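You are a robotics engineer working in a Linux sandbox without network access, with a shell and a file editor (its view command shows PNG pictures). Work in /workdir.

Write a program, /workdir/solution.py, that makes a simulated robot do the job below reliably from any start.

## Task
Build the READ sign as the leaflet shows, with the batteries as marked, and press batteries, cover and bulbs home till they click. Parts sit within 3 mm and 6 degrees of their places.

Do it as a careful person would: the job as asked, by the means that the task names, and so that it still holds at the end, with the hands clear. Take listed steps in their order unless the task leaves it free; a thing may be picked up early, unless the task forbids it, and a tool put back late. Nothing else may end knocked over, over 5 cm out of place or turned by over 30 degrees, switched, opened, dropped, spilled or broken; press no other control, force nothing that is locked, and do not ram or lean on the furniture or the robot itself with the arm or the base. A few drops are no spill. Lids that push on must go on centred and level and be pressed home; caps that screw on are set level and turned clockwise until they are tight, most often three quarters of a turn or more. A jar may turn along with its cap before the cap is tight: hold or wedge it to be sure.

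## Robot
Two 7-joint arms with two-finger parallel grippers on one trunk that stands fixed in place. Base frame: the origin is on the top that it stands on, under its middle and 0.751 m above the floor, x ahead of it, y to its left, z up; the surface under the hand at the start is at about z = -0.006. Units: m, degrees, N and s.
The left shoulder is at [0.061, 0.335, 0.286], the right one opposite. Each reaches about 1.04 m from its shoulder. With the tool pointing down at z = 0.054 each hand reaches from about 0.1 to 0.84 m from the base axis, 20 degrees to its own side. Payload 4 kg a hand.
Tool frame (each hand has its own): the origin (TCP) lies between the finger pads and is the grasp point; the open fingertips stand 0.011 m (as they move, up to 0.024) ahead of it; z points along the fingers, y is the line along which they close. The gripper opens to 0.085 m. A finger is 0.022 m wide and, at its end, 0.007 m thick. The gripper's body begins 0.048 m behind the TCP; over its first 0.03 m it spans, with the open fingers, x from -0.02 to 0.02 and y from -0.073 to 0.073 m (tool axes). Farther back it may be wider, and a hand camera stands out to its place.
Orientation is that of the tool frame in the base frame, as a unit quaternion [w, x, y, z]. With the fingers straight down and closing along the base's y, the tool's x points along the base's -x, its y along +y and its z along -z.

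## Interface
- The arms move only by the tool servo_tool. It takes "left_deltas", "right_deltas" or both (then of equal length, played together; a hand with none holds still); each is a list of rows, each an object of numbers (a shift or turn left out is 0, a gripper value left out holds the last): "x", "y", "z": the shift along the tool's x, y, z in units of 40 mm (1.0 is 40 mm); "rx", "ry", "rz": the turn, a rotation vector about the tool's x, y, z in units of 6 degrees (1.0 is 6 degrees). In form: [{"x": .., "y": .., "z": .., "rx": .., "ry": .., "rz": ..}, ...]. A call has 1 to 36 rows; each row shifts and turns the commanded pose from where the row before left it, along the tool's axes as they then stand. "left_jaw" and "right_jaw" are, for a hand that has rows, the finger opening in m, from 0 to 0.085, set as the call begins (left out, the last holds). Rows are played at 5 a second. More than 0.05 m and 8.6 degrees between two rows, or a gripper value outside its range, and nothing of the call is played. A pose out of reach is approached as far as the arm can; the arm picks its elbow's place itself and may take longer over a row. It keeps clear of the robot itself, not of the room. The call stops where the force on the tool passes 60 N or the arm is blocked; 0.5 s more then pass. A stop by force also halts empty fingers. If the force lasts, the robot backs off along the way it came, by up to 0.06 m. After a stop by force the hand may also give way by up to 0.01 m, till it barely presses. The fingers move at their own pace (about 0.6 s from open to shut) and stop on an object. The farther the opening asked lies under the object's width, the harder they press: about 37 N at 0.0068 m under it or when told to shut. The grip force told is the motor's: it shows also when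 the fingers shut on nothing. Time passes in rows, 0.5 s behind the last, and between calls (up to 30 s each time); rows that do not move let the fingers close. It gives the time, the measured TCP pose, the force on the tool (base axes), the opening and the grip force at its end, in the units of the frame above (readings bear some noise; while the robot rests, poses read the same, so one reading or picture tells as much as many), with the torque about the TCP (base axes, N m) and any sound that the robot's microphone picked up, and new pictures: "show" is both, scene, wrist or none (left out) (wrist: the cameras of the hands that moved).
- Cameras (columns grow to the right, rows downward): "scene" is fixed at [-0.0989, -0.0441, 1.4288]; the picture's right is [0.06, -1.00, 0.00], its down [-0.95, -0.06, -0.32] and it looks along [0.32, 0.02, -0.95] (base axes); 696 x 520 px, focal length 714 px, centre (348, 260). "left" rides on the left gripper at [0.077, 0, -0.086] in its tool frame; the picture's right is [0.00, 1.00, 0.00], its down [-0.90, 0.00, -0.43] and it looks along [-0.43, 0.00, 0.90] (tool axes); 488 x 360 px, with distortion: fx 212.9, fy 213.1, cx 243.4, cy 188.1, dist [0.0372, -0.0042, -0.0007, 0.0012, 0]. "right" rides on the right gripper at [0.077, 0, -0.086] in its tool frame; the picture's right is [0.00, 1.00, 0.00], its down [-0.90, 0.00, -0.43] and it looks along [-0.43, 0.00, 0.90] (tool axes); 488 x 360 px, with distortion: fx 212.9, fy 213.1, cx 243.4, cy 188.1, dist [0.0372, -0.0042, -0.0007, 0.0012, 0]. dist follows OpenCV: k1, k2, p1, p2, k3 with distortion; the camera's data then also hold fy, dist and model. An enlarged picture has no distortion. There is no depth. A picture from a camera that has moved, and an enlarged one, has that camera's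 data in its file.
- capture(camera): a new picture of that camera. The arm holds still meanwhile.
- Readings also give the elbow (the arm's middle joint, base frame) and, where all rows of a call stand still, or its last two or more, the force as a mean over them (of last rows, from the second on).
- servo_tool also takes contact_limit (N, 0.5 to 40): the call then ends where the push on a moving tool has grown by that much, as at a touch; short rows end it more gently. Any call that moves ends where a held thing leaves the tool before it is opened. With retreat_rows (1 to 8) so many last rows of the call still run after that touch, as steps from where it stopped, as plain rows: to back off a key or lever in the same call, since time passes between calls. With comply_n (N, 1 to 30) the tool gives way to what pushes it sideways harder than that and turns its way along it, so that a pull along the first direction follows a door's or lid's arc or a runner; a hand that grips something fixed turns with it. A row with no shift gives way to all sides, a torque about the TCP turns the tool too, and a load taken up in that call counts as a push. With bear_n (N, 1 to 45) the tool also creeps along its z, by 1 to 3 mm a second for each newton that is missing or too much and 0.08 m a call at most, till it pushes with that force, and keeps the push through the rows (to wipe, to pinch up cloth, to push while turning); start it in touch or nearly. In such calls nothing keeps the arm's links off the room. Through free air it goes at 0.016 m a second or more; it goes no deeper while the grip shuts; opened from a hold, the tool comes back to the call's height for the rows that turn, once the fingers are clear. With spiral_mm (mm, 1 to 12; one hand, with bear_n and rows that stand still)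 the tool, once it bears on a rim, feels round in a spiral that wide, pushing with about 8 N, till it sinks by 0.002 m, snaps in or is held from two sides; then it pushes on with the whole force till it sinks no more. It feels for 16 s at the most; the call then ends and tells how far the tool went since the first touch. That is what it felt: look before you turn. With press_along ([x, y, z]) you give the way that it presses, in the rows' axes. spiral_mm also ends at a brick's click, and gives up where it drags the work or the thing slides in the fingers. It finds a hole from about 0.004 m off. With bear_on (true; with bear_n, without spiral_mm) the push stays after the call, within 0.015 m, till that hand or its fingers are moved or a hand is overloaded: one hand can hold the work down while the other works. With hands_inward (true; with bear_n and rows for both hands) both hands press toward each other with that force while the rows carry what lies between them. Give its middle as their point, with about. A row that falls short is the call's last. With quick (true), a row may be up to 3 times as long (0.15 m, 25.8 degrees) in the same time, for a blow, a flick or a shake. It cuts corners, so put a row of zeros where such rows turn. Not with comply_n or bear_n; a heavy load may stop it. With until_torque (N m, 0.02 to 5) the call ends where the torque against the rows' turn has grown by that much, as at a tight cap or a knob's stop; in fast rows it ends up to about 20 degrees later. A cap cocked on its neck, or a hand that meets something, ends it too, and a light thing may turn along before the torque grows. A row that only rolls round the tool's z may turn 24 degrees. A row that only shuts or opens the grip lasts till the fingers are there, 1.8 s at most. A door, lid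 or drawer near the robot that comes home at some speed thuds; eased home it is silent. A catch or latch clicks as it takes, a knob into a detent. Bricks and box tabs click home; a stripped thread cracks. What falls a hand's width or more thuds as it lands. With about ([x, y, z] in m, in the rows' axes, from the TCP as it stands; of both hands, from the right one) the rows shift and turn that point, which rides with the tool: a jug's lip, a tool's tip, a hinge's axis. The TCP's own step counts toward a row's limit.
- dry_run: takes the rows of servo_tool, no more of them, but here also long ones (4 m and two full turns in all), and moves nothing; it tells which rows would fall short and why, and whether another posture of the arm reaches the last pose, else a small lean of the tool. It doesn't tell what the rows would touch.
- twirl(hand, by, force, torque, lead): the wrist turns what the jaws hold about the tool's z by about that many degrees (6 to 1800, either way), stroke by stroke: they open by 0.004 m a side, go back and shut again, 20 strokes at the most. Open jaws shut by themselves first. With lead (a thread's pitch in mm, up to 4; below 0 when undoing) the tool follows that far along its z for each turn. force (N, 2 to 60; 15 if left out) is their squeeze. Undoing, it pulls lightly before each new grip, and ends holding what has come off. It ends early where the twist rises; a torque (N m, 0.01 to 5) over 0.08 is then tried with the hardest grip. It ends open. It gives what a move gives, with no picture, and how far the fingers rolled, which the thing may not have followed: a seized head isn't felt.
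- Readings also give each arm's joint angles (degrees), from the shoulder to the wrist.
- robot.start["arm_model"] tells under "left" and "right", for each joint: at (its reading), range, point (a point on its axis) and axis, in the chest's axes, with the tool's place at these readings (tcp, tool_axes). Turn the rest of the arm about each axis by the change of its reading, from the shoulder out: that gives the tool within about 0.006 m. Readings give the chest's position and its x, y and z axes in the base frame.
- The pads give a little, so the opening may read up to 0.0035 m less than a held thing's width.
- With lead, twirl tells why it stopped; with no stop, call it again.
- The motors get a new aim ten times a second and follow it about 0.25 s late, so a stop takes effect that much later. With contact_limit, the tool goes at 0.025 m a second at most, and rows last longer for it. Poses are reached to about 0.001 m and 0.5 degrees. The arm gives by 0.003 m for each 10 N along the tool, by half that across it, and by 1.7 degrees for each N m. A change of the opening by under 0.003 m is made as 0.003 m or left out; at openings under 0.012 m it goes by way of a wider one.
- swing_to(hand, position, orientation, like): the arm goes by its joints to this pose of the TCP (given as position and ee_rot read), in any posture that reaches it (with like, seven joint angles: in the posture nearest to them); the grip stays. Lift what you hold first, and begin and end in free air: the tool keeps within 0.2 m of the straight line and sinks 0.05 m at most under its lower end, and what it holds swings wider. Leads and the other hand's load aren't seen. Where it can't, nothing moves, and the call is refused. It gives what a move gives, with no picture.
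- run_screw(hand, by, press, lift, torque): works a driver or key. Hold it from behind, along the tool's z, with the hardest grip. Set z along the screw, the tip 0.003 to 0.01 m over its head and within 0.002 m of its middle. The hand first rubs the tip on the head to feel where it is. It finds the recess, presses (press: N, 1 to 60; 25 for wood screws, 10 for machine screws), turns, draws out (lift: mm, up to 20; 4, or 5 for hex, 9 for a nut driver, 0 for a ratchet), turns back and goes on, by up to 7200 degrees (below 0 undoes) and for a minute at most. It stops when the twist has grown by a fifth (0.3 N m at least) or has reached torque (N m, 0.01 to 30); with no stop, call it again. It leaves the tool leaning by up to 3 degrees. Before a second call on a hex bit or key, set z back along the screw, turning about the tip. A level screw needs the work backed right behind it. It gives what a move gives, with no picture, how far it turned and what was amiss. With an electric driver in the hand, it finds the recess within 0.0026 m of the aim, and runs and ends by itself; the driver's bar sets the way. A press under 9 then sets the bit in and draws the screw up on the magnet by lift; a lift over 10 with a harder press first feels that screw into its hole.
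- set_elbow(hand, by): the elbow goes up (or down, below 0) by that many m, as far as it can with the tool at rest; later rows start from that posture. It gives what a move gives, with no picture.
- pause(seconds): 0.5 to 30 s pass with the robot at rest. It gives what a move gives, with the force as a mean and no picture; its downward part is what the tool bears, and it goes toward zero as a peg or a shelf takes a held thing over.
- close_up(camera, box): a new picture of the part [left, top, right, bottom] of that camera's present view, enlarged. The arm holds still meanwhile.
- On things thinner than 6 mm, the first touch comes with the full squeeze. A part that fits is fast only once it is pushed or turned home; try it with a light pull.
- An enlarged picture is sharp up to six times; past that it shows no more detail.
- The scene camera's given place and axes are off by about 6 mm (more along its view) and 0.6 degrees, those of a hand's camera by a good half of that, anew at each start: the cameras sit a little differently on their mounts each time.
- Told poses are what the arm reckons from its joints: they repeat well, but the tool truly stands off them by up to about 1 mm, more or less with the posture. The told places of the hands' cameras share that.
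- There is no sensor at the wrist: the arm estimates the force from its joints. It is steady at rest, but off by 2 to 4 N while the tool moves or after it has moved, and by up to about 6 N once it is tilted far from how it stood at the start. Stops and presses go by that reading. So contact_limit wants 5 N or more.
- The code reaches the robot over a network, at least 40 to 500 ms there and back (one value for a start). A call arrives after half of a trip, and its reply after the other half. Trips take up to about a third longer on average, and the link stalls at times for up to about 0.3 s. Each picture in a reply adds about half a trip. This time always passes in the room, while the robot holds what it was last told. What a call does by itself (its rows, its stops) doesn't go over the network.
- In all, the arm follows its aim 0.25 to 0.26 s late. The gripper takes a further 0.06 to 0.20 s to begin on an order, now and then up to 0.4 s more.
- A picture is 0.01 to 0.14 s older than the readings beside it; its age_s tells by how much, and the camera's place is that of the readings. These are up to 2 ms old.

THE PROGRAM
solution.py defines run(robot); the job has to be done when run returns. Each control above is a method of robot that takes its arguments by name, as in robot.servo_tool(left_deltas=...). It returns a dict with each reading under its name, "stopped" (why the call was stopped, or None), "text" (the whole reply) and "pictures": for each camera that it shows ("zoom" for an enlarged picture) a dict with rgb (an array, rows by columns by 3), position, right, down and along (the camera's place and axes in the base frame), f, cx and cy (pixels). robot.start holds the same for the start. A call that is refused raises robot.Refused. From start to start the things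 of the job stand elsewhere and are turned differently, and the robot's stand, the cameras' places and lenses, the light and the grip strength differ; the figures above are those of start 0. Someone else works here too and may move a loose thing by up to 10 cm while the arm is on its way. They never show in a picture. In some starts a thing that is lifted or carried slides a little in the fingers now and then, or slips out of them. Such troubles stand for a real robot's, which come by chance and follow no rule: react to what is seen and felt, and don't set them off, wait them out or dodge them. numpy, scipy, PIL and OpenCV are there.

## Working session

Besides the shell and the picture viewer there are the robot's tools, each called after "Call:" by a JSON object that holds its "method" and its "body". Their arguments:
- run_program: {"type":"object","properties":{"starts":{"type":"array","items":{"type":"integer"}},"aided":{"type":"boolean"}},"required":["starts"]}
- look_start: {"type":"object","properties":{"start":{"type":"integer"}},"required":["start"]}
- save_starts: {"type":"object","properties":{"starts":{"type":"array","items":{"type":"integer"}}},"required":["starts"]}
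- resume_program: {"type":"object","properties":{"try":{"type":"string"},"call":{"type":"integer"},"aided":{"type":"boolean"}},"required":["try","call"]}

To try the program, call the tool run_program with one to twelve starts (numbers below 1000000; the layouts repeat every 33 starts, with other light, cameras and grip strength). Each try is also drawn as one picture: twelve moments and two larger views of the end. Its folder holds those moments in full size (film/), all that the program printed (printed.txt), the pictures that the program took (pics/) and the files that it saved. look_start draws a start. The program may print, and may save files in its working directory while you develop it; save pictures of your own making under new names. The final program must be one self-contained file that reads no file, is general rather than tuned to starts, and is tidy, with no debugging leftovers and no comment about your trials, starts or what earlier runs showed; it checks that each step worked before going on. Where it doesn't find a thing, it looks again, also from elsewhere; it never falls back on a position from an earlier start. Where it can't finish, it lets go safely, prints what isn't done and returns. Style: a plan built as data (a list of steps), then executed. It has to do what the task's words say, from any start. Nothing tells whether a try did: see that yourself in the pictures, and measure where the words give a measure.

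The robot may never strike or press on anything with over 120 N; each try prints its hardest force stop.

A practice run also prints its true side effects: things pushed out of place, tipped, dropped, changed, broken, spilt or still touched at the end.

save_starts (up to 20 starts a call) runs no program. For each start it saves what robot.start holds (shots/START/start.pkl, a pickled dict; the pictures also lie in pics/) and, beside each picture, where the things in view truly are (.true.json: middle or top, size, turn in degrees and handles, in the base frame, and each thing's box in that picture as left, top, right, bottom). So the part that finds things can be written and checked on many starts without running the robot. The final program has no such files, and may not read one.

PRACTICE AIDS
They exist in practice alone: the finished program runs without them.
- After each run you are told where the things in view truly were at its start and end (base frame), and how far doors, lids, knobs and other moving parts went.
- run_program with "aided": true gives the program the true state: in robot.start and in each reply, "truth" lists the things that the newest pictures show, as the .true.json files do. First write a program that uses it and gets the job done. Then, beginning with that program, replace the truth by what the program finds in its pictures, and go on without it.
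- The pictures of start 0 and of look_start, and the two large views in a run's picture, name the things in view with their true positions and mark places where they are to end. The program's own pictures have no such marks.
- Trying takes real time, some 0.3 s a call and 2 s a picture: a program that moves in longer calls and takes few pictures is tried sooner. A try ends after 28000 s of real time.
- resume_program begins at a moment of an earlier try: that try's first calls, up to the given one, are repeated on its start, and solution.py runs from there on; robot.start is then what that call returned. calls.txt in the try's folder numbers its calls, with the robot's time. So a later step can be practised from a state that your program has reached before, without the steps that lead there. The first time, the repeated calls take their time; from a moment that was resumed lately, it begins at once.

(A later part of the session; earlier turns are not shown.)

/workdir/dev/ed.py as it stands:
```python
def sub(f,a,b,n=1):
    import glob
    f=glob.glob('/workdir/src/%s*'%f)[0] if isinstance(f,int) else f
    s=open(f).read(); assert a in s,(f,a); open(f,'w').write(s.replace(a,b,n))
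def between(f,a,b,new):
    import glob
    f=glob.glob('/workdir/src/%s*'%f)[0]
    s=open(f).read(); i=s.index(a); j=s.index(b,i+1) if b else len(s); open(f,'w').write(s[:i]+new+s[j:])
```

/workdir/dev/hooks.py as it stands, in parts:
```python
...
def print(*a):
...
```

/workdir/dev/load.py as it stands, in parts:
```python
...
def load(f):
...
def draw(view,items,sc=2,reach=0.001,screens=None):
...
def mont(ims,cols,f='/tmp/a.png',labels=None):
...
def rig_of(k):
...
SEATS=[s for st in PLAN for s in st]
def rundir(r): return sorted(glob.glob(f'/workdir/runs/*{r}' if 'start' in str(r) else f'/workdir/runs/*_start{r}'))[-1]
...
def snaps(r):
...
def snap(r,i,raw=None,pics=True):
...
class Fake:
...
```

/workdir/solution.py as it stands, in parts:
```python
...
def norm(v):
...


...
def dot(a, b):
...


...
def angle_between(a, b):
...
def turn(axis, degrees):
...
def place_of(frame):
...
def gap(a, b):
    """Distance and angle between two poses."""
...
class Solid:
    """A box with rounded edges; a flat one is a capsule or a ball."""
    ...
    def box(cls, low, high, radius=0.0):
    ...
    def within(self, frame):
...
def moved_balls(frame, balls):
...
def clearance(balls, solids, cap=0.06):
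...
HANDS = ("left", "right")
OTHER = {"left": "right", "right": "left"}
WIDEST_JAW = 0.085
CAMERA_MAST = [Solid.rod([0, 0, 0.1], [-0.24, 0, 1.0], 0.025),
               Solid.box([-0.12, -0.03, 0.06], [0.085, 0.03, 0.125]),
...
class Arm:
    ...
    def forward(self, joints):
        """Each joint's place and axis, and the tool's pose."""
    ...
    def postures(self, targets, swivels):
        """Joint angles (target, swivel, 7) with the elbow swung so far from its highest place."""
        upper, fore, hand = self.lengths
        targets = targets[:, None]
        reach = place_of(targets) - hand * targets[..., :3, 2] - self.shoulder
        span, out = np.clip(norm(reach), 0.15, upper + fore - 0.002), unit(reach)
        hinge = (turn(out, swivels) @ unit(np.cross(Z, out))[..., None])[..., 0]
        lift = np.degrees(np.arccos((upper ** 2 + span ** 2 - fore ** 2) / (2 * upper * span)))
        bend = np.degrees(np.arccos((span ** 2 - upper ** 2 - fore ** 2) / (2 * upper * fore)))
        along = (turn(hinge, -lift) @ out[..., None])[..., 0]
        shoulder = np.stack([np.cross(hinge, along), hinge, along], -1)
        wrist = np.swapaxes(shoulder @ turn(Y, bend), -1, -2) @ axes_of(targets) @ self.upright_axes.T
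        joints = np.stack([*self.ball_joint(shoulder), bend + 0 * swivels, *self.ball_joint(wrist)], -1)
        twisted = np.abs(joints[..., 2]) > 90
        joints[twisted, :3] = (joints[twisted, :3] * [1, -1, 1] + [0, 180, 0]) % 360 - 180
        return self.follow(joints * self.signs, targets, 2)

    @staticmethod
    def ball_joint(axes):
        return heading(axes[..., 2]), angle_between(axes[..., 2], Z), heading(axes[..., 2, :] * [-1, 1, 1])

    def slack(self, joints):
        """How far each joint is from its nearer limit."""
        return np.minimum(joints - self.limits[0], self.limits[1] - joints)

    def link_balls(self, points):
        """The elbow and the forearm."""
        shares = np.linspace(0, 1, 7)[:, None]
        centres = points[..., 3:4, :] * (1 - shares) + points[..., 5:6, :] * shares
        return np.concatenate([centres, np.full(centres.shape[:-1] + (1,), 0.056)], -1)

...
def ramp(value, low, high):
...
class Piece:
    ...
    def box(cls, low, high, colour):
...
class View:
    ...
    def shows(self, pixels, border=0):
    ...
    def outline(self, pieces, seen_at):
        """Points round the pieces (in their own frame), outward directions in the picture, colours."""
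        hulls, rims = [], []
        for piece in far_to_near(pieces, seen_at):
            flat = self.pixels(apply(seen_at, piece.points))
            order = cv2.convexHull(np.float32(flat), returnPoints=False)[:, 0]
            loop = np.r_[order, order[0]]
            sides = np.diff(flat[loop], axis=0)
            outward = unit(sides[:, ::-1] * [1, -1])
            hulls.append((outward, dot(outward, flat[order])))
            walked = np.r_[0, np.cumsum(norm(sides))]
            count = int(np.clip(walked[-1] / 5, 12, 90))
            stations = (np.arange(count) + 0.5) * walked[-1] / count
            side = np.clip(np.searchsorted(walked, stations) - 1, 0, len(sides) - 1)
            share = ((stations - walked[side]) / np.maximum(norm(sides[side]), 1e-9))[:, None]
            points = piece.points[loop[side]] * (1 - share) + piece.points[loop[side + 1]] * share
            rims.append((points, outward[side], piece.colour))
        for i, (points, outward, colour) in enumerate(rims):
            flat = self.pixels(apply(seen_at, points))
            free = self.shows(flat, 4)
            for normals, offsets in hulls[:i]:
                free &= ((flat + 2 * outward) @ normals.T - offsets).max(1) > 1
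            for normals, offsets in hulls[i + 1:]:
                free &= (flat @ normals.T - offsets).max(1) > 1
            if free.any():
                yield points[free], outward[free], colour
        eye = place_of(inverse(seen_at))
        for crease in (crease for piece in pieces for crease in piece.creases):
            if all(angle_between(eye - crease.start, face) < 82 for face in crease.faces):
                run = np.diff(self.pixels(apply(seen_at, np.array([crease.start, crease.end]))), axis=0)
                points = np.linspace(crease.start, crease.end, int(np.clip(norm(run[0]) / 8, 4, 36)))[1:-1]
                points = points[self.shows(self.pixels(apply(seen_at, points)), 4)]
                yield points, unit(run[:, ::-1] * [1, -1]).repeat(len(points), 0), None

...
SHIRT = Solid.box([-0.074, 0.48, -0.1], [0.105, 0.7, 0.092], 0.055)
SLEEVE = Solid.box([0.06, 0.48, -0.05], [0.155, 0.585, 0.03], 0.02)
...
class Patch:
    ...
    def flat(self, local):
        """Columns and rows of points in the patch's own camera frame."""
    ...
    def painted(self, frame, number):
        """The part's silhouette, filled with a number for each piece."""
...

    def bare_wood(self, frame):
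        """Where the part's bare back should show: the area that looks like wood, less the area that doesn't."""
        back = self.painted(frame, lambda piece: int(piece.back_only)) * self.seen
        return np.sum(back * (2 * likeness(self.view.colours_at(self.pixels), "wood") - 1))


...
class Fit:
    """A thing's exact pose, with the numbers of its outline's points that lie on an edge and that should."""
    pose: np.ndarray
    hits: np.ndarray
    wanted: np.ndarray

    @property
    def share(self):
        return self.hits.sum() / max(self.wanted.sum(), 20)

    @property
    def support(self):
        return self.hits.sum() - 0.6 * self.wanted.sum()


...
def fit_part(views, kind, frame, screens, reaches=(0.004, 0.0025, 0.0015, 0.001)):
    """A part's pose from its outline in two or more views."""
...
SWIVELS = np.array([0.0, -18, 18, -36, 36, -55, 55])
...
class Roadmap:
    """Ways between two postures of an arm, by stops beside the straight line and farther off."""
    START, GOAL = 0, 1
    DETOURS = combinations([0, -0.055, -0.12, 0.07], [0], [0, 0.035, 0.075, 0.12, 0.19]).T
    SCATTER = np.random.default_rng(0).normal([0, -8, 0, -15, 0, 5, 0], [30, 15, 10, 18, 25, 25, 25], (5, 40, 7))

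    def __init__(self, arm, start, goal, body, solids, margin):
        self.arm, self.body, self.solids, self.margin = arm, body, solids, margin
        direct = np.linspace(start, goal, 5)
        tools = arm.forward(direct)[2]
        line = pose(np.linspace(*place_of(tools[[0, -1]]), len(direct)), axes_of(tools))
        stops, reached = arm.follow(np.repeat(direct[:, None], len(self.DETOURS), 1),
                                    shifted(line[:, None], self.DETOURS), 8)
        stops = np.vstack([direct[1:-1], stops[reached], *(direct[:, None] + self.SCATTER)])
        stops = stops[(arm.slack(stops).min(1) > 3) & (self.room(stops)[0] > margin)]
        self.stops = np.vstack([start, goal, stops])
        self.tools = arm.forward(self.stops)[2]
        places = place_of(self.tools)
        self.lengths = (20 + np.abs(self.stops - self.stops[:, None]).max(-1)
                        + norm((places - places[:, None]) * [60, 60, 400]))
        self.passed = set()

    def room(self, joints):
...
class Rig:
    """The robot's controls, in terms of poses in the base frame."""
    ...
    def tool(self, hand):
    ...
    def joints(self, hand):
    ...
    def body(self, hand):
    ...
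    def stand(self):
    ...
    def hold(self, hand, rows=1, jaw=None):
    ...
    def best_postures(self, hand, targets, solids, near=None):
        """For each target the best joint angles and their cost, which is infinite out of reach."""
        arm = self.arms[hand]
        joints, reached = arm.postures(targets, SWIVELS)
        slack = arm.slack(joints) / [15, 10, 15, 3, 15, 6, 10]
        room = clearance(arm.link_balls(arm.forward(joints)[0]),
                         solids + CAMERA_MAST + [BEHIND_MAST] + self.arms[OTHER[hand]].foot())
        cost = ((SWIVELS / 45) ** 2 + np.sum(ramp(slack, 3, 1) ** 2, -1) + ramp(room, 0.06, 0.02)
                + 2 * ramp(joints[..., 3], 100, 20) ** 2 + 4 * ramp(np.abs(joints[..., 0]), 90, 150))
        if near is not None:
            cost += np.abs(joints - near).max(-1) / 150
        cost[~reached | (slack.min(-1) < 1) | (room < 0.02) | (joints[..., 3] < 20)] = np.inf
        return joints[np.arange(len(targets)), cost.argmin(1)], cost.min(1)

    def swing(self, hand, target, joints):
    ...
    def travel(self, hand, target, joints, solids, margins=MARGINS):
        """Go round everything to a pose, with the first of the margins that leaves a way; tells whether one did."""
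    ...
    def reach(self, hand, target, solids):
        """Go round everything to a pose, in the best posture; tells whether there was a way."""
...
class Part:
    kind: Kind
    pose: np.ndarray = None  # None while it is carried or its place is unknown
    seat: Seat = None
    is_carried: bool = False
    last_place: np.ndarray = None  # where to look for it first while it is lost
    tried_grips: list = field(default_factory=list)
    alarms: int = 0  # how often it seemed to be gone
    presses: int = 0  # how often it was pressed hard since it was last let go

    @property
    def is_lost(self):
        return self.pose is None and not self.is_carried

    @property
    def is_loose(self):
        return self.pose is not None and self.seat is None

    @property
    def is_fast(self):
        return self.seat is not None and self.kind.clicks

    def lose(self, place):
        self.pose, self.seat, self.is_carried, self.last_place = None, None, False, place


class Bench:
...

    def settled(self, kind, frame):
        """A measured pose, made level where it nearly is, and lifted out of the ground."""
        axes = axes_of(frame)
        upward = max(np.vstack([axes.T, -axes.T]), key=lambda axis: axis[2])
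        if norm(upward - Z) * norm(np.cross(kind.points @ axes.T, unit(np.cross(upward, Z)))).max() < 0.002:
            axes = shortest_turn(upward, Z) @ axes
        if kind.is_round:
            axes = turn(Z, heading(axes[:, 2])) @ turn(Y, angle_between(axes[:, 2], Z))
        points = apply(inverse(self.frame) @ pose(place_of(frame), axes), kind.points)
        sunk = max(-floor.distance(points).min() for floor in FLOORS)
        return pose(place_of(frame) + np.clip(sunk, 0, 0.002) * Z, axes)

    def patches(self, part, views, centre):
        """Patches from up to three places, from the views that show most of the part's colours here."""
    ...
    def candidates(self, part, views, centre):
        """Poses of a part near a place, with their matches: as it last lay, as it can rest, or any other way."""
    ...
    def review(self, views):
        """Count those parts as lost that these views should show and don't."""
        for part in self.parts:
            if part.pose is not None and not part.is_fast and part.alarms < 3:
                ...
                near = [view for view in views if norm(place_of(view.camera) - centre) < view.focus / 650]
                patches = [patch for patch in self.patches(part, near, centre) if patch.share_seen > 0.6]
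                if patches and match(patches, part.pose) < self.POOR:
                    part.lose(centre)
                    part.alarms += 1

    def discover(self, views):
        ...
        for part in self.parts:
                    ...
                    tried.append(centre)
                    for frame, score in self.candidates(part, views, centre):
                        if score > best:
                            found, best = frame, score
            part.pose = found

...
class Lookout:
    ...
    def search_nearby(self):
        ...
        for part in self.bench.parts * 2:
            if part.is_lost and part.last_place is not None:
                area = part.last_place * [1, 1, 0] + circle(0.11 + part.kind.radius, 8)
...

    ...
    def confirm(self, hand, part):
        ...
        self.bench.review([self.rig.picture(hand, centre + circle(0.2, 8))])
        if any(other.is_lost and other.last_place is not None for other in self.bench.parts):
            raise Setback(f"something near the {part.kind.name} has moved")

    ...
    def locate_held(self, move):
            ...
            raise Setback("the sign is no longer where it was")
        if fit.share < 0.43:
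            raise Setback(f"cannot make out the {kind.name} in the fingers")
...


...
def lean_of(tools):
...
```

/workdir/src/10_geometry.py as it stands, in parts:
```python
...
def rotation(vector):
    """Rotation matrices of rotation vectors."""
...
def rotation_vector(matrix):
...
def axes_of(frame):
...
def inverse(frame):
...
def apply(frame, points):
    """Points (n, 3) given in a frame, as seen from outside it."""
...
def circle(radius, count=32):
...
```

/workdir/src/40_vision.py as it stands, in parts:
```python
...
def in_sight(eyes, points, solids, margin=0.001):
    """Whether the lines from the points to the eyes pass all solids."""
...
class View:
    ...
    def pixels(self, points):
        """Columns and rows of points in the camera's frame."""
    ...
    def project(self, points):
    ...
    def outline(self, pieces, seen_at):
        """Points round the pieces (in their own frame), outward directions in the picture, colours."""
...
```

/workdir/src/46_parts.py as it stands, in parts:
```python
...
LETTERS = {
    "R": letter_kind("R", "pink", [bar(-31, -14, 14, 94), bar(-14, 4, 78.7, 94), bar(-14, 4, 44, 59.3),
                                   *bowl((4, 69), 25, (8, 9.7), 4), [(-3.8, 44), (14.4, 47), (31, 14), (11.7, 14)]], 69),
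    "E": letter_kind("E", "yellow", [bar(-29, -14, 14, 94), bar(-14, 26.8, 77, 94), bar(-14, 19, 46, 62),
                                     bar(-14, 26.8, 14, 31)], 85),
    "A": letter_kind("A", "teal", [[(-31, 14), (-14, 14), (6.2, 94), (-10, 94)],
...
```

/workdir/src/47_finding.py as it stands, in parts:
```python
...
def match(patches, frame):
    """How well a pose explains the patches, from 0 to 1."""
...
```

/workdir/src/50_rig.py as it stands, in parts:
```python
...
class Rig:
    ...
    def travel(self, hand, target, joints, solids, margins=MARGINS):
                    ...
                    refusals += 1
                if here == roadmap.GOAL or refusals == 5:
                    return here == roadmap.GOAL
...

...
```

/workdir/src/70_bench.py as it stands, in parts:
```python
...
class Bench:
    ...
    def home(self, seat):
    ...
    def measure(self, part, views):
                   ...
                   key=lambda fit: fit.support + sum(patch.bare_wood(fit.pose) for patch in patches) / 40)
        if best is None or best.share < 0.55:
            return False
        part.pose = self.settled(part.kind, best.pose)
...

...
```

View /tmp/a.png

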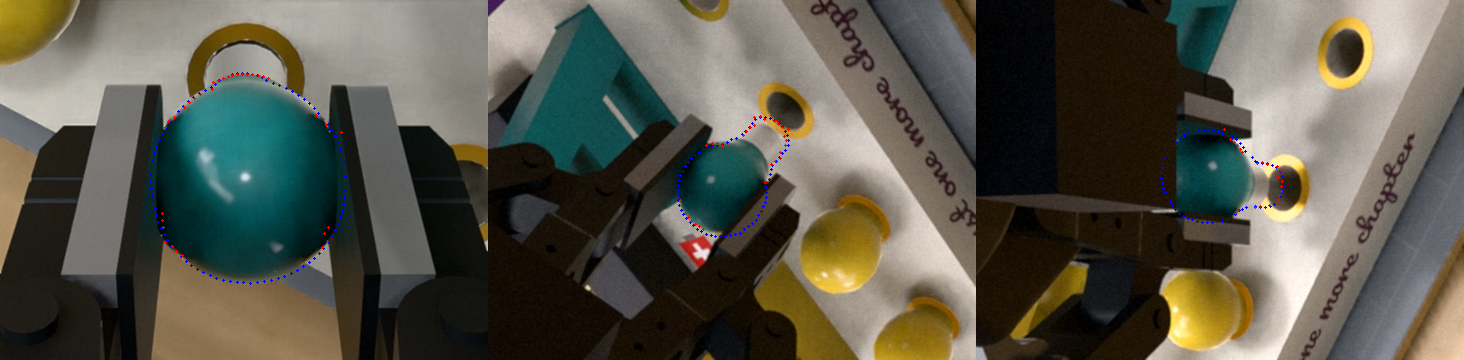

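```bash
cd /workdir && cat > /tmp/e.py <<'E'
exec(open('dev/ed.py').read())
sub(50,'''    SCATTER = np.random.default_rng(0).normal([0, -8, 0, -15, 0, 5, 0], [30, 15, 10, 18, 25, 25, 25], (5, 40, 7))
''','''    CHANCE = np.random.default_rng(0)
''')
sub(50,'''        stops = np.vstack([direct[1:-1], stops[reached], *(direct[:, None] + self.SCATTER)])
        stops = stops[(arm.slack(stops).min(1) > 3) & (self.room(stops)[0] > margin)]
''','''        scatter = self.CHANCE.normal([0, -8, 0, -15, 0, 5, 0], [30, 15, 10, 18, 25, 25, 25], (len(direct), 40, 7))
        stops = np.vstack([direct[1:-1], stops[reached], *(direct[:, None] + scatter)])
        wrist_bend = np.max(stops[:, [WRIST]] * np.sign([start[WRIST], goal[WRIST]]), 1)
        stops = stops[(wrist_bend > 3) & (arm.slack(stops).min(1) > 3) & (self.room(stops)[0] > margin)]
''')
sub(50,'''        joints, reached = arm.postures(targets, SWIVELS)
''','''        joints, reached = arm.postures(targets, SWIVELS)
        if len(self.load[hand]) and self.joints(hand)[WRIST] < 0:  # a loaded wrist won't swing through straight
            joints[..., 4:] = arm.bent_back(joints[..., 4:])
''')
sub(50,'''                + 2 * ramp(joints[..., 3], 100, 20) ** 2 + 4 * ramp(np.abs(joints[..., 0]), 90, 150))
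''','''                + 4 * ramp(np.abs(joints[..., 0]), 90, 150) + 2 * ramp(joints[..., ELBOW], 100, 20) ** 2
                + 3 * ramp(np.abs(joints[..., WRIST]), 25, 5) ** 2)
''')
sub(50,"(joints[..., 3] < 20)]","(joints[..., ELBOW] < 20)]")
sub(20,'''WIDEST_JAW = 0.085
''','''ELBOW, WRIST = 3, 5  # the joints that bend them
WIDEST_JAW = 0.085
''')
sub(20,'''        joints[twisted, :3] = (joints[twisted, :3] * [1, -1, 1] + [0, 180, 0]) % 360 - 180
''','''        joints[twisted, :3] = self.bent_back(joints[twisted, :3])
''')
sub(20,'''    def slack(self, joints):''','''    @staticmethod
    def bent_back(angles):
        """The other three angles that give a ball joint the same turn."""
        return (angles * [1, -1, 1] + [0, 180, 0]) % 360 - 180

    def slack(self, joints):''')
sub(75,"fit.share < 0.43","fit.share < 0.35")
sub(40,'''            hulls.append((outward, dot(outward, flat[order])))
''','''            hulls.append((outward, dot(outward, flat[order]), piece.back_only))
''')
sub(40,'''            free = self.shows(flat, 4)
            for normals, offsets in hulls[:i]:
                free &= ((flat + 2 * outward) @ normals.T - offsets).max(1) > 1
            for normals, offsets in hulls[i + 1:]:
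                free &= (flat @ normals.T - offsets).max(1) > 1
            if free.any():
                yield points[free], outward[free], colour
''','''            free, bare = self.shows(flat, 4), np.zeros(len(flat), bool)
            for normals, offsets, _ in hulls[:i]:
                free &= ((flat + 2 * outward) @ normals.T - offsets).max(1) > 1
            for normals, offsets, is_back in hulls[i + 1:]:
                beyond = (flat @ normals.T - offsets).max(1)
                free &= beyond > 1
                bare |= is_back & (beyond < 6)
            yield points[free & ~bare], outward[free & ~bare], colour
            yield points[free & bare], outward[free & bare], None
''')
sub(47,'''    def bare_wood(self, frame):''','''    def share_shown(self, frame):
        """How much of the part's silhouette nothing hides."""
        return self.seen[self.painted(frame, lambda piece: 1) > 0].mean()

    def bare_wood(self, frame):''')
sub(70,'''                patches = [patch for patch in self.patches(part, near, centre) if patch.share_seen > 0.6]
''','''                patches = [patch for patch in self.patches(part, near, centre)
                           if min(patch.share_seen, patch.share_shown(part.pose)) > 0.6]
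''')
sub(70,'''                    for frame, score in self.candidates(part, views, centre):
''','''                    for frame, score in self.candidates(part, views, centre):
                        score -= 0.35 * self.may_be_shirt(part.kind, frame)
''')
sub(70,'''    def settled(self, kind, frame):''','''    def may_be_shirt(self, kind, frame):
        """Whether a fold of the shirt could pass for a part there."""
        shirt = [solid.within(self.frame) for solid in (SHIRT, SLEEVE)]
        return "purple" in kind.colours and clearance(moved_balls(frame, kind.balls), shirt) < 0.01

    def settled(self, kind, frame):''')
sub(70,'''    alarms: int = 0  # how often it seemed to be gone
''','''    alarms: int = 0  # how often it seemed from afar to be gone
    misses: int = 0  # how often a close look did not find it
''')
sub(75,'''            part.lose(centre)
        if any(other.is_lost and other.last_place is not None for other in bench.parts):
''','''            part.misses += 1
            part.lose(centre if part.misses % 2 else None)
        if not found or any(other.is_newly_lost for other in bench.parts):
''')
sub(75,"        if any(other.is_lost and other.last_place is not None for other in self.bench.parts):","        if any(other.is_newly_lost for other in self.bench.parts):")
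sub(75,"            if part.is_lost and part.last_place is not None:","            if part.is_newly_lost:")
sub(70,'''    @property
    def is_loose(self):''','''    @property
    def is_newly_lost(self):
        return self.is_lost and self.last_place is not None

    @property
    def is_loose(self):''')
E
python3 /tmp/e.py
cat > dev/x7.py <<'E'

def run(robot):
    np.set_printoptions(precision=0,suppress=True)
    st=dict(robot.start)
    st['pictures']={h:robot.capture(camera=h)['pictures'][h] for h in HANDS}
    class R:
        start=st; Refused=robot.Refused
        def __getattr__(s,n): return getattr(robot,n)
    rig=Rig(R()); h='right'; arm=rig.arms[h]; q0=rig.joints(h); T0=rig.tool(h)
    rig.load[h]=np.array([[0,0,0.02,0.05]])
    solids=[Solid.box([-1,-1,-.1],[1,1,.04]),Solid.box([.5,-1,-.1],[1,1,.22]),Solid.box([.2,-.35,0],[.4,-.15,.1])]
    for q in ([-11.91,43.61,-47.15,127.55,-142.54,19.92,-142.35],[25,39,-43,125,-145,22,-139],[34,15,0,111,5,46,-37],[11,39,-53,124,40,10,-8]):
        print(rig.reach(h,arm.forward(np.array(q))[2],solids),rig.joints(h),len(rig.trail[h]))
    print(rig.travel(h,T0,q0,solids))
    def tr(q):
        q=np.array(q,float); T=arm.forward(q)[2]
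        try: rig.swing(h,T,q)
        except robot.Refused as e: print(q,place_of(T)*1e3,'REFUSED'); return
        print(q,place_of(T)*1e3,'ok',rig.joints(h)-q)
        try: rig.swing(h,T0,q0)
        except robot.Refused: print('   back refused'); raise SystemExit
    A=np.array([5,39,-66,101,55,18,-30]); B=np.array([-4,17,-64,117,-25,21,-89])
    for q in (A,B,q0+[0,-10,0,0,0,70,0],q0+[0,-10,0,0,-60,90,0]): tr(q)
    rig.hold(h,3,jaw=.06)
    for q in (A,B): tr(q)
E
cat src/*.py dev/x7.py > solution.py
cat > /tmp/t.py <<'E'
exec(open('dev/load.py').read())
for r in sys.argv[1:]:
    S=snaps(r); L=open(rundir(r)+'/log.txt').read(); out=[]
    for i in re.findall(r'measure S(\d+) <letter',L):
        n,b,(p,views)=snap(r,int(i),S[int(i)])
        ft=fit_part(views,p.kind,p.pose,b.solids(p)); ft=fit_part(views,p.kind,ft.pose,b.solids(p))
        out.append('%s%d'%(p.kind.name[-1],100*ft.share))
    print(r,*out,flush=True)
E
(OMP_NUM_THREADS=1 python3 /tmp/t.py 62 67 70 & OMP_NUM_THREADS=1 python3 /tmp/t.py 75 76; wait)
```

```text
62 R92 R98 E98 E92 A96 A57 D92 D86 E82 R82 A70 E86 D67 A55 D84
75 R93 R93 E95 E93 A95 A62 D22 D97 D85 E76 R75 A76 E85 D84 A56 D80
67 R91 R94 E96 A96 E96 E31 E89 A94 A60 D94 D91 E83 R77 A78 E81 D80 A54 D72 A51 D74 A51 D72 A51 A72 D83 A52 A49 A50 A47 A51 A52 A49 A50 A49 A48 A51 A51
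76 A97 R93 R98 E97 E86 A96 A59 D94 D87 E83 R78 A56 E81 D77 A52 D81 A51 D81 A53 D79 A51 A73 D85 A54 A52 A52 A53 A51 A52 A53 A54 A53 A52 A52 R75 A14
70 R94 R98 E96 E96 A97 A58 D94 D94 E72 R80 A59 E86 D75 A56 D73 A57 D87
```

Call:
{"method": "resume_program", "body": {"try": "026_start72", "call": 179}}

```text
start 72: the program crashed; ended at 450 s after 19 calls; force stops 0; side effects: sign cover is still touched; picture: runs/029_start72/film.png
truly, at the start (base frame, m): teal letter middle [0.352, -0.201, 0.046], turned -90.0 degrees; yellow letter middle [0.353, -0.301, 0.046], turned -90.0 degrees; purple letter middle [0.247, -0.202, 0.046], turned -90.0 degrees; pink letter middle [0.248, -0.302, 0.046], turned -90.0 degrees; rechargeable battery middle [0.441, 0.164, 0.006], turned -6.0 degrees; rechargeable battery middle [0.427, 0.022, 0.006], turned -12.0 degrees; battery cover middle [0.467, -0.126, 0.009], turned 88.0 degrees; pink bulb middle [0.409, 0.339, 0.009], turned -106.0 degrees; pink bulb middle [0.145, 0.447, 0.001], turned -149.0 degrees; yellow bulb middle [0.233, 0.418, 0.021], turned -90.0 degrees; yellow bulb middle [0.272, 0.461, 0.009], turned 142.0 degrees; teal bulb middle [0.414, 0.4, 0.009], turned -46.0 degrees; teal bulb middle [0.391, 0.306, 0.009], turned 7.0 degrees; purple bulb middle [0.356, 0.408, 0.009], turned -72.0 degrees; purple bulb middle [0.136, 0.396, 0.001], turned 109.0 degrees; wing nut middle [0.534, 0.005, 0.133], turned -90.0 degrees
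truly, at the end (base frame, m): teal letter middle [0.352, -0.201, 0.046], turned -90.0 degrees; yellow letter middle [0.353, -0.301, 0.046], turned -90.0 degrees; purple letter middle [0.247, -0.202, 0.046], turned -90.0 degrees; pink letter middle [0.248, -0.302, 0.046], turned -90.0 degrees; rechargeable battery middle [0.316, 0.012, 0.034], turned -89.0 degrees; rechargeable battery middle [0.315, 0.076, 0.034], turned -90.0 degrees; battery cover middle [0.488, 0.068, 0.157], turned 95.0 degrees; pink bulb middle [0.409, 0.339, 0.009], turned -106.0 degrees; pink bulb middle [0.145, 0.447, 0.001], turned -149.0 degrees; yellow bulb middle [0.233, 0.418, 0.021], turned -90.0 degrees; yellow bulb middle [0.272, 0.461, 0.009], turned 142.0 degrees; teal bulb middle [0.414, 0.4, 0.009], turned -46.0 degrees; teal bulb middle [0.391, 0.306, 0.009], turned 7.0 degrees; purple bulb middle [0.356, 0.408, 0.009], turned -72.0 degrees; purple bulb middle [0.136, 0.396, 0.001], turned 109.0 degrees; wing nut middle [0.534, 0.005, 0.133], turned -90.0 degrees
False [-12.  49. -56. 117. 123. -45. -16.] 0
True [ 54.  31.  -2. 126.  59. -40.   8.] 1
True [ -15.   34.  -74.  110. -135.  -61.  104.] 4
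True [ 48.  27.  -1. 125. 106. -25. -79.] 8
True
[  5.  39. -66. 101.  55.  18. -30.] [405. 200. 292.] REFUSED
[ -4.  17. -64. 117. -25.  21. -89.] [263. 114. 293.] REFUSED
Traceback (most recent call last):
  File "solution.py", line 2323, in run
    for q in (A,B,q0+[0,-10,0,0,0,70,0],q0+[0,-10,0,0,-60,90,0]): tr(q)
                                                                  ~~^^^
  File "solution.py", line 2317, in tr
    try: rig.swing(h,T,q)
         ~~~~~~~~~^^^^^^^
  File "solution.py", line 1202, in swing
    raise Setback(f"the {hand} arm stopped on its way: {self.state['stopped']}")
<run_path>.Setback: the right arm stopped on its way: stopped (right hand): the arm was blocked (hand on something outside); the commanded pose is now the measured one
```

```bash
cd /workdir && cat > dev/x7.py <<'E'

def run(robot):
    np.set_printoptions(precision=0,suppress=True)
    st=dict(robot.start)
    st['pictures']={h:robot.capture(camera=h)['pictures'][h] for h in HANDS}
    class R:
        start=st; Refused=robot.Refused
        def __getattr__(s,n): return getattr(robot,n)
    rig=Rig(R()); h='right'; arm=rig.arms[h]; q0=rig.joints(h); T0=rig.tool(h)
    solids=[Solid.box([-1,-1,-.1],[1,1,.1]),Solid.box([.48,-1,-.1],[1,1,.6])]+rig.stand()
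    rng=np.random.default_rng(1); Q=[np.array([5,39,-66,101,55,18,-30.]),np.array([-4,17,-64,117,-25,21,-89.])]
    while len(Q)<26:
        q=q0+rng.normal([10,-12,0,0,-40,50,0],[10,8,12,10,45,25,45]); T=arm.forward(np.linspace(q0,q,20))[2]; tr=place_of(T)
        if arm.slack(q).min()>5 and clearance(moved_balls(T,np.vstack([rig.body(h),[0,0,0,.09]])),solids).min()>.01 and norm(tr[:, None] - np.linspace(tr[0], tr[-1], 20)).min(1).max()<.15: Q.append(q)
    def tr(q):
        T=arm.forward(q)[2]; t=rig.state['time_s']
        try: rig.swing(h,T,q)
        except robot.Refused as e: return 'REF'
        r='ok%d/%.1fs'%(np.abs(rig.joints(h)-q).max(),rig.state['time_s']-t)
        try: rig.swing(h,T0,q0)
        except robot.Refused:
            r+='-backREF'
            for x in np.linspace(q,q0,7)[1:]:
                with suppress(robot.Refused): rig.swing(h,arm.forward(x)[2],x)
        return r
    a=[tr(q) for q in Q]
    rig.hold(h,3,jaw=.06)
    b=[tr(q) for q in Q]
    for q,x,y in zip(Q,a,b):
        T=arm.forward(q)[2]; print(np.int32(q),'lean %d tilt %d turn %d'%(lean_of(T),angle_between(T[2,:3],T0[2,:3]),gap(T,T0)[1]),x,y)
E
cat src/*.py dev/x7.py > solution.py
```

```text
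(no output)
```

Call:
{"method": "resume_program", "body": {"try": "026_start72", "call": 179}}

```text
start 72: the program ran to its end; ended at 719 s after 98 calls; force stops 0; side effects: none; picture: runs/030_start72/film.png
truly, at the start (base frame, m): teal letter middle [0.352, -0.201, 0.046], turned -90.0 degrees; yellow letter middle [0.353, -0.301, 0.046], turned -90.0 degrees; purple letter middle [0.247, -0.202, 0.046], turned -90.0 degrees; pink letter middle [0.248, -0.302, 0.046], turned -90.0 degrees; rechargeable battery middle [0.441, 0.164, 0.006], turned -6.0 degrees; rechargeable battery middle [0.427, 0.022, 0.006], turned -12.0 degrees; battery cover middle [0.467, -0.126, 0.009], turned 88.0 degrees; pink bulb middle [0.409, 0.339, 0.009], turned -106.0 degrees; pink bulb middle [0.145, 0.447, 0.001], turned -149.0 degrees; yellow bulb middle [0.233, 0.418, 0.021], turned -90.0 degrees; yellow bulb middle [0.272, 0.461, 0.009], turned 142.0 degrees; teal bulb middle [0.414, 0.4, 0.009], turned -46.0 degrees; teal bulb middle [0.391, 0.306, 0.009], turned 7.0 degrees; purple bulb middle [0.356, 0.408, 0.009], turned -72.0 degrees; purple bulb middle [0.136, 0.396, 0.001], turned 109.0 degrees; wing nut middle [0.534, 0.005, 0.133], turned -90.0 degrees
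truly, at the end (base frame, m): teal letter middle [0.352, -0.201, 0.046], turned -90.0 degrees; yellow letter middle [0.353, -0.301, 0.046], turned -90.0 degrees; purple letter middle [0.247, -0.202, 0.046], turned -90.0 degrees; pink letter middle [0.248, -0.302, 0.046], turned -90.0 degrees; rechargeable battery middle [0.316, 0.012, 0.034], turned -89.0 degrees; rechargeable battery middle [0.315, 0.076, 0.034], turned -90.0 degrees; battery cover middle [0.204, 0.061, 0.037], turned 133.0 degrees; pink bulb middle [0.409, 0.339, 0.009], turned -106.0 degrees; pink bulb middle [0.145, 0.447, 0.001], turned -149.0 degrees; yellow bulb middle [0.233, 0.418, 0.021], turned -90.0 degrees; yellow bulb middle [0.272, 0.461, 0.009], turned 142.0 degrees; teal bulb middle [0.414, 0.4, 0.009], turned -46.0 degrees; teal bulb middle [0.391, 0.306, 0.009], turned 7.0 degrees; purple bulb middle [0.356, 0.408, 0.009], turned -72.0 degrees; purple bulb middle [0.136, 0.396, 0.001], turned 109.0 degrees; sign base middle [0.266, 0.043, 0.018], turned -90.0 degrees
[  5  39 -66 101  55  18 -30] lean 49 tilt 42 turn 74 REF ok0/4.2s
[ -4  17 -64 117 -25  21 -89] lean 43 tilt 117 turn 169 REF ok1/8.2s
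[  3  39 -52 116 107 -13 -22] lean 52 tilt 21 turn 30 ok2/3.0s ok3/2.4s
[  4  32 -75 118  87 -25 -46] lean 76 tilt 31 turn 32 ok0/2.5s ok0/2.5s
[ -3  29 -56 117  84  -7  11] lean 55 tilt 33 turn 43 ok1/2.8s ok1/2.8s
[  6  36 -70 113  85  11 -59] lean 51 tilt 40 turn 64 REF ok2/3.5s
[-13  38 -61 118 117 -36  -4] lean 67 tilt 19 turn 19 ok1/1.5s ok1/1.4s
[-17  35 -60 124  91 -35 -69] lean 74 tilt 62 turn 72 ok0/3.8s ok0/3.6s
[  1  29 -73 134  77 -12  -9] lean 55 tilt 20 turn 22 ok2/3.3s ok1/3.1s
[  0  35 -65 113  40   5 -66] lean 52 tilt 83 turn 114 REF ok0/5.1s
[  1  39 -69 124  56 -21 -56] lean 72 tilt 75 turn 84 ok1/6.5s ok2/4.2s
[  5  32 -69 122 142  17  -8] lean 57 tilt 71 turn 71 ok2/4.5s ok3/4.0s
[  2  31 -58 110  76 -24 -35] lean 74 tilt 26 turn 41 ok1/3.1s ok1/3.1s
[ -9  32 -70 121  31 -13   0] lean 67 tilt 33 turn 58 REF ok0/5.4s
[  1  33 -79 120  94 -30  19] lean 78 tilt 35 turn 39 ok0/2.6s ok0/2.5s
[ -9  27 -54 114  92 -35  66] lean 72 tilt 80 turn 80 ok0/4.9s ok0/4.9s
[ 28  31 -64 125  81 -39  12] lean 80 tilt 14 turn 30 ok0/3.0s ok0/3.0s
[  2  49 -82 119  33  19 -74] lean 48 tilt 107 turn 131 REF ok3/5.4s
[-13  41 -61 123 128 -13 -17] lean 51 tilt 28 turn 30 ok4/2.5s ok3/2.4s
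[ 13  42 -60 119  84   0 -24] lean 50 tilt 30 turn 38 REF ok2/3.1s
[  2  28 -54 128  32  -8 -50] lean 48 tilt 74 turn 107 REF ok0/5.4s
[ -2  21 -77 104  77  12  15] lean 65 tilt 44 turn 55 REF ok3/3.6s
[-12  37 -92 113  68 -30 -82] lean 100 tilt 86 turn 87 ok2/5.0s ok2/4.1s
[ -5  50 -78 112 125 -17 -36] lean 73 tilt 0 turn 7 ok5/2.2s ok5/2.2s
[   7   19  -58   95   91  -13 -109] lean 78 tilt 65 turn 82 ok1/5.6s ok2/5.6s
[ -1  51 -54 128  79 -48   6] lean 90 tilt 22 turn 25 ok0/3.0s ok0/2.9s
```

```bash
cd /workdir && cat > /tmp/t.py <<'E'
exec(open('dev/load.py').read())
rig=rig_of(72); arm=rig.arms['right']
q0=np.array([-12.4,48.6,-55.6,116.7,122.7,-45.3,-15.6])
rows=[]
for l in open('runs/030_start72/printed.txt'):
    m=re.match(r'\[(.*?)\]',l)
    if not m: continue
    q=np.array(m.group(1).split(),float); q+=.5*np.sign(q)
    s=np.linspace(0,1,41); P,_,T=arm.forward(np.linspace(q0,q,41)); g=T[:,2,:3]; L=lean_of(T); tr=place_of(T)
    tw=rotation_vector(axes_of(T[0]).T@axes_of(T[-1])); S=axes_of(T[0])@rotation(s[:,None]*tw)
    dev=max(norm(rotation_vector(np.swapaxes(S,1,2)@axes_of(t))).min() for t in T)
    gd=max(angle_between(S[:,2],x).min() for x in g)
    bul=norm(tr[:, None] - np.linspace(tr[0], tr[-1], 60)).min(1).max()
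    rows.append(('REF' in l,np.int32(q[4:]),'leanover %.0f under %.0f'%(L.max()-L[[0,-1]].max(),L[[0,-1]].min()-L.min()),'dev %.0f gdev %.0f tiltover %.1f'%(dev,gd,angle_between(g,g[0]).max()-angle_between(g[-1],g[0])),'bulge %.0f sag %.0f rise %.0f dz %.0f len %.0f'%(bul*1e3,1e3*(tr[[0,-1],2].min()-tr[:,2].min()),1e3*(tr[:,2].max()-tr[[0,-1],2].max()),1e3*(tr[-1,2]-tr[0,2]),1e3*norm(tr[-1]-tr[0]))))
for r in sorted(rows,key=lambda r:r[0]): print(*r)
E
OMP_NUM_THREADS=1 python3 /tmp/t.py
```

```text
False [107 -13 -22] leanover 0 under 0 dev 1 gdev 1 tiltover 0.0 bulge 7 sag 0 rise 0 dz -64 len 109
False [ 87 -25 -46] leanover 0 under 0 dev 2 gdev 1 tiltover 0.0 bulge 29 sag 0 rise 0 dz 132 len 250
False [84 -7 11] leanover 0 under 0 dev 3 gdev 3 tiltover 0.0 bulge 20 sag 0 rise 0 dz -3 len 131
False [117 -36  -4] leanover 0 under 0 dev 0 gdev 0 tiltover 0.0 bulge 1 sag 0 rise 0 dz 28 len 35
False [ 91 -35 -69] leanover 0 under 0 dev 2 gdev 2 tiltover 0.0 bulge 6 sag 0 rise 0 dz 49 len 70
False [ 77 -12  -9] leanover 0 under 0 dev 3 gdev 1 tiltover 0.0 bulge 45 sag 0 rise 20 dz -20 len 170
False [ 56 -21 -56] leanover 4 under 0 dev 4 gdev 2 tiltover 0.0 bulge 34 sag 0 rise 7 dz 53 len 141
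False [142  17  -8] leanover 0 under 7 dev 7 gdev 7 tiltover 0.0 bulge 57 sag 52 rise 0 dz 11 len 107
False [ 76 -24 -35] leanover 0 under 0 dev 3 gdev 2 tiltover 0.0 bulge 15 sag 0 rise 0 dz 117 len 192
False [ 94 -30  19] leanover 0 under 0 dev 1 gdev 0 tiltover 0.0 bulge 28 sag 0 rise 0 dz 145 len 273
False [ 92 -35  66] leanover 0 under 0 dev 4 gdev 4 tiltover 0.0 bulge 9 sag 0 rise 0 dz 100 len 148
False [ 81 -39  12] leanover 0 under 0 dev 1 gdev 0 tiltover 0.0 bulge 45 sag 0 rise 0 dz 104 len 390
False [128 -13 -17] leanover 0 under 0 dev 1 gdev 1 tiltover 0.0 bulge 12 sag 0 rise 0 dz -75 len 96
False [ 68 -30 -82] leanover 0 under 0 dev 8 gdev 1 tiltover 0.0 bulge 35 sag 0 rise 0 dz 310 len 338
False [125 -17 -36] leanover 0 under 1 dev 2 gdev 1 tiltover 1.2 bulge 11 sag 0 rise 0 dz 77 len 137
False [  91  -13 -109] leanover 0 under 5 dev 13 gdev 12 tiltover 0.0 bulge 59 sag 0 rise 0 dz 263 len 329
False [ 79 -48   6] leanover 0 under 0 dev 3 gdev 2 tiltover 0.0 bulge 8 sag 0 rise 0 dz 44 len 92
True [ 55  18 -30] leanover 0 under 0 dev 9 gdev 3 tiltover 0.0 bulge 24 sag 0 rise 13 dz 8 len 178
True [-25  21 -89] leanover 0 under 0 dev 96 gdev 74 tiltover 0.0 bulge 167 sag 0 rise 28 dz 10 len 28
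True [ 85  11 -59] leanover 0 under 0 dev 2 gdev 2 tiltover 0.0 bulge 14 sag 0 rise 2 dz 4 len 123
True [ 40   5 -66] leanover 0 under 0 dev 6 gdev 2 tiltover 0.0 bulge 41 sag 0 rise 25 dz -8 len 117
True [ 31 -13   0] leanover 4 under 0 dev 8 gdev 3 tiltover 0.0 bulge 18 sag 0 rise 14 dz 60 len 127
True [ 33  19 -74] leanover 1 under 0 dev 12 gdev 6 tiltover 0.0 bulge 103 sag 0 rise 21 dz -44 len 134
True [ 84   0 -24] leanover 0 under 0 dev 2 gdev 1 tiltover 0.0 bulge 35 sag 0 rise 0 dz -83 len 140
True [ 32  -8 -50] leanover 0 under 0 dev 2 gdev 1 tiltover 0.0 bulge 67 sag 0 rise 12 dz -63 len 80
True [77 12 15] leanover 0 under 0 dev 4 gdev 4 tiltover 0.0 bulge 48 sag 0 rise 0 dz 175 len 233
```

```bash
cd /workdir && cat > /tmp/t.py <<'E'
exec(open('dev/load.py').read())
ims=[]
for r,S in ((67,188),):
  n,b,a=snap(r,S)
  p,views=a
  T=b.home(SEATS[5])
  ft=fit_part(views,p.kind,T,b.solids(p)); print(ft.hits,ft.wanted,ft.share,(place_of(ft.pose)-place_of(T))*1e3)
  for v in views:
    im=draw(v,[(p.kind.pieces,ft.pose)],sc=3,screens=v.screens+b.solids(p))
    Sx=inverse(v.camera)@ft.pose
    for P,_,c in v.outline(p.kind.pieces,Sx):
        if len(P):
            cl=in_sight(place_of(v.camera),apply(ft.pose,P),v.screens+b.solids(p))
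            for u in v.pixels(apply(Sx,P[cl])): cv2.circle(im,tuple(np.int32((u+.5)*3)),5,(0,255,0) if c else (0,255,255),1)
    c=np.int32(v.project(place_of(T))*3); ims.append(im[max(c[1]-330,0):c[1]+330,c[0]-270:c[0]+270])
mont(ims,3)
E
OMP_NUM_THREADS=1 python3 /tmp/t.py
```

```text
[32 31 11] [46 42 48] 0.5441176470588235 [ 0.17  0.27 -0.03]
```

View /tmp/a.png

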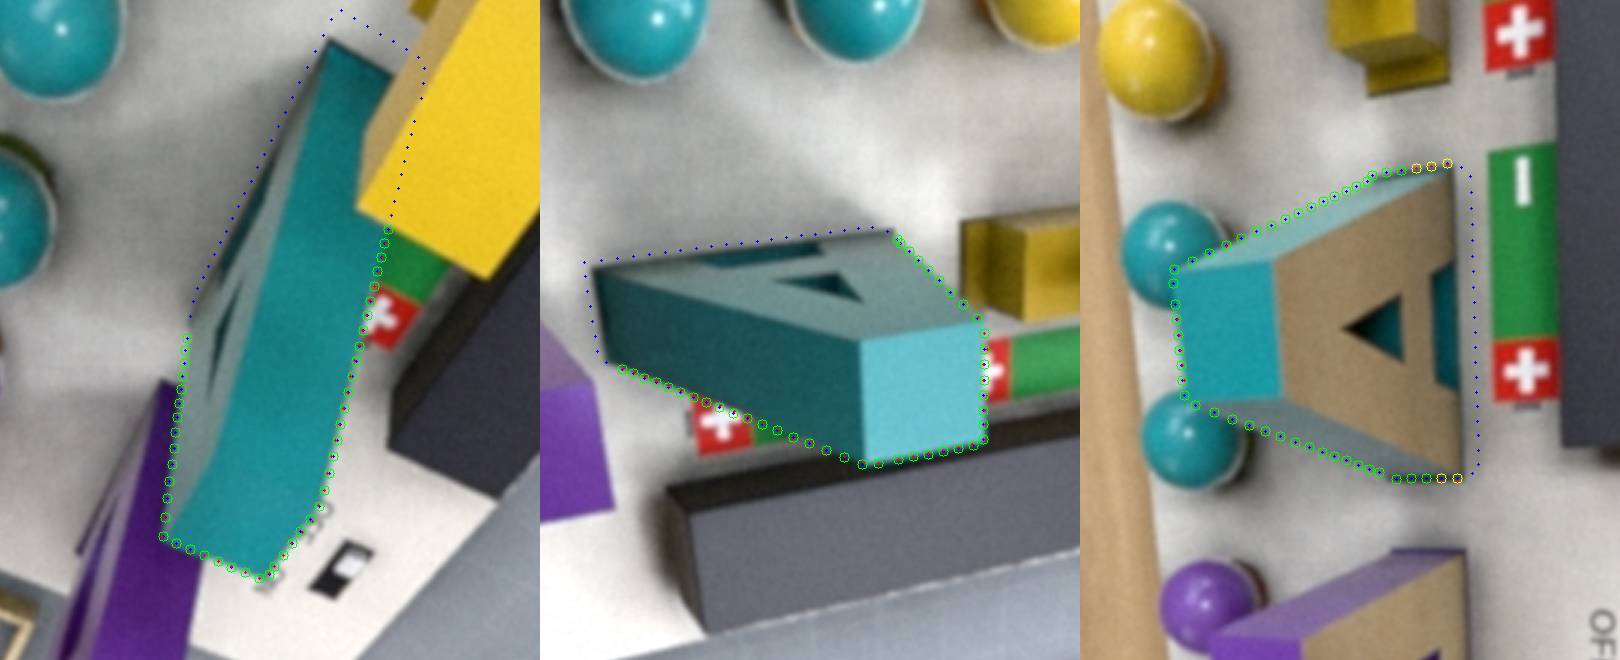

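```bash
cd /workdir && cat > /tmp/e.py <<'E'
exec(open('dev/ed.py').read())
sub(40,'''            hulls.append((outward, dot(outward, flat[order]), piece.back_only))
''','''            hulls.append((outward, dot(outward, flat[order])))
''')
sub(40,'''            free, bare = self.shows(flat, 4), np.zeros(len(flat), bool)
            for normals, offsets, _ in hulls[:i]:
                free &= ((flat + 2 * outward) @ normals.T - offsets).max(1) > 1
            for normals, offsets, is_back in hulls[i + 1:]:
                beyond = (flat @ normals.T - offsets).max(1)
                free &= beyond > 1
                bare |= is_back & (beyond < 6)
            yield points[free & ~bare], outward[free & ~bare], colour
            yield points[free & bare], outward[free & bare], None
''','''            free = self.shows(flat, 4)
            for normals, offsets in hulls[:i]:
                free &= ((flat + 2 * outward) @ normals.T - offsets).max(1) > 1
            for normals, offsets in hulls[i + 1:]:
                free &= (flat @ normals.T - offsets).max(1) > 1
            if free.any():
                yield points[free], outward[free], colour
''')
sub(70,'''        if best is None or best.share < 0.55:
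''','''        is_glossy = part.kind in LETTERS.values()  # seen at a slant, its faces lose their colour
        if best is None or best.share < (0.38 if is_glossy else 0.55):
''')
sub(50,'''        if len(self.load[hand]) and self.joints(hand)[WRIST] < 0:  # a loaded wrist won't swing through straight
''','''        if len(self.load[hand]) and self.joints(hand)[WRIST] < 0:  # a loaded wrist stays bent the way it is
''')
sub(50,"refusals == 5:","refusals == 10:")
E
python3 /tmp/e.py; cat > /tmp/t.py <<'E'
exec(open('dev/load.py').read())
S=snaps(72)
for i in (24,26):
  for k in range(3):
    n,rig,a=snap(72,i,S[i],pics=False)
    hand,target,solids=a
    f=Fake(rig); t=time.time()
    print(rig.reach(hand,target,solids),[np.int32(j) for _,j in rig.trail[hand][-f.n:]],np.int32(rig.joints(hand)),'%.1fs'%(time.time()-t))
E
OMP_NUM_THREADS=1 python3 /tmp/t.py; cat dev/lay.py; OMP_NUM_THREADS=1 python3 dev/reg.py discover 75
```

```text
exec(open('/workdir/dev/load.py').read())
FR=pickle.load(open('/workdir/dev/frames.pkl','rb'))
NAMES={'rechargeable battery':'battery','battery cover':'cover','pink letter':'letter R','yellow letter':'letter E','teal letter':'letter A','purple letter':'letter D'}
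def dense(kind):
    return np.vstack([np.vstack([p.points,(p.points+np.roll(p.points,len(p.points)//2,0))/2]) for p in kind.pieces]+[kind.balls[:,:3]])
def depth(b,p):
    P=apply(p.pose,dense(p.kind)); return clearance(np.c_[P,0*P[:,0]],b.solids(p)+b.stand,0.01)
def layout(k,rng,jit=0):
    rig=rig_of(k); F=FR[k%33]; F=pose(F[:3],turn(Z,F[3])); b=Bench(F,rig.stand()); b.parts=[]
    for t in A[k%33]:
        kind=KINDS.get(NAMES.get(t['name'],t['name']))
        if not kind: continue
        p=Part(kind); b.parts.append(p); best=None
        for i in range(60):
            j=jit*(i<50)*kind.clicks
            c=np.array(t['centre'])+rng.normal(0,1,3)*[j,j,0]; yaw=t['yaw']+rng.normal()*j*1500
            if kind is BATTERY: T=pose(c,turn(Z,yaw)@turn(Y,90))
            elif kind is COVER: T=pose(c,turn(Z,yaw-90)@turn(Y,t['tilt'] if t['tilt']>45 else 0))
            elif 'bulb' in kind.name: T=pose(c,turn(Z,rng.uniform(0,360))@turn(Y,t['tilt'] if not j else 75))@pose(.007*Z)
            else: T=pose(c,turn(Z,yaw)@turn(X,90))
            if j:
                P=apply(inverse(F)@T,dense(kind)); T=shifted(T,-(P[:,2]-np.where(np.all((P[:,:2]>MAT_LOW)&(P[:,:2]<MAT_HIGH),1),0,TABLE)).min()*Z)
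            p.pose=b.settled(kind,T); d=depth(b,p)
            if best is None or d>best[0]: best=(d,p.pose)
            if d>-0.0008 or not j and 'bulb' not in kind.name: break
        p.pose=best[1]
    return rig,b
def show(m): return '%s%d/%d c%.0f'%(m.hand[0],lean_of(m.grip.tool),lean_of(m.goal@m.grip.in_part),m.cost)
def where(b,p): T=inverse(b.frame)@p.pose; return '%s@%s h%d'%(p.kind.name,np.int32(place_of(T)*1e3),heading(T[:3,1 if p.kind is COVER else 2]))
if __name__=='__main__':
  jit=float(sys.argv[1])
  for k in eval(sys.argv[2]):
    rig,b=layout(k,np.random.default_rng(k),jit); pl=Planner(rig,b); out=[]; t0=time.time()
    for seat in SEATS:
        ps=[p for p in b.parts if p.kind is seat.kind and not p.seat]
        if not ps: continue
        p=min(ps,key=lambda p:gap(p.pose,b.home(seat))[0]); txt=where(b,p); hard=False
        for i in range(5):
            m=pl.move_into(p,seat) or pl.move_halfway(p,seat) or next(filter(None,map(pl.move_aside,pl.obstacles(p,seat)+[p])),None); q,direct=m and m.part,m and m.seat
            if m is None:
                hard=True
                try: h,T,s=pl.drag(p)
                except Setback as e: txt+=' NONE '+str(e); break
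                txt+=' DRAG%d,%d'%(lean_of(T),heading(s)); p.pose=shifted(p.pose,s/(1+p.kind.is_round)); continue
            txt+=' %s%s'%('' if direct else 'stage:' if q is p else 'OTHER '+where(b,q),show(m)); hard|=m.cost>22 or q is not p or i>1
            if direct: break
            q.pose=b.settled(q.kind,m.goal)
        else: txt+=' LOOP'
        if hard: out.append(txt)
        p.seat=seat; p.pose=b.home(seat)
    print(k,'%.0fs'%(time.time()-t0),' | '.join(out),flush=True)
75 S1 discover 30 [('cover', 16), ('yellow bulb', 9)] was found 15 of 15 69s
75 S70 discover 3 [('letter D', None)] was found 0 of 1 0s
75 S72 discover 30 [('letter D', 1)] was found 1 of 1 55s
75 3 125sTraceback (most recent call last):
  File "/tmp/t.py", line 2, in <module>
    S=snaps(72)
  File "<string>", line 53, in snaps
FileNotFoundError: [Errno 2] No such file or directory: '/workdir/runs/030_start72/snaps.pkl'
```

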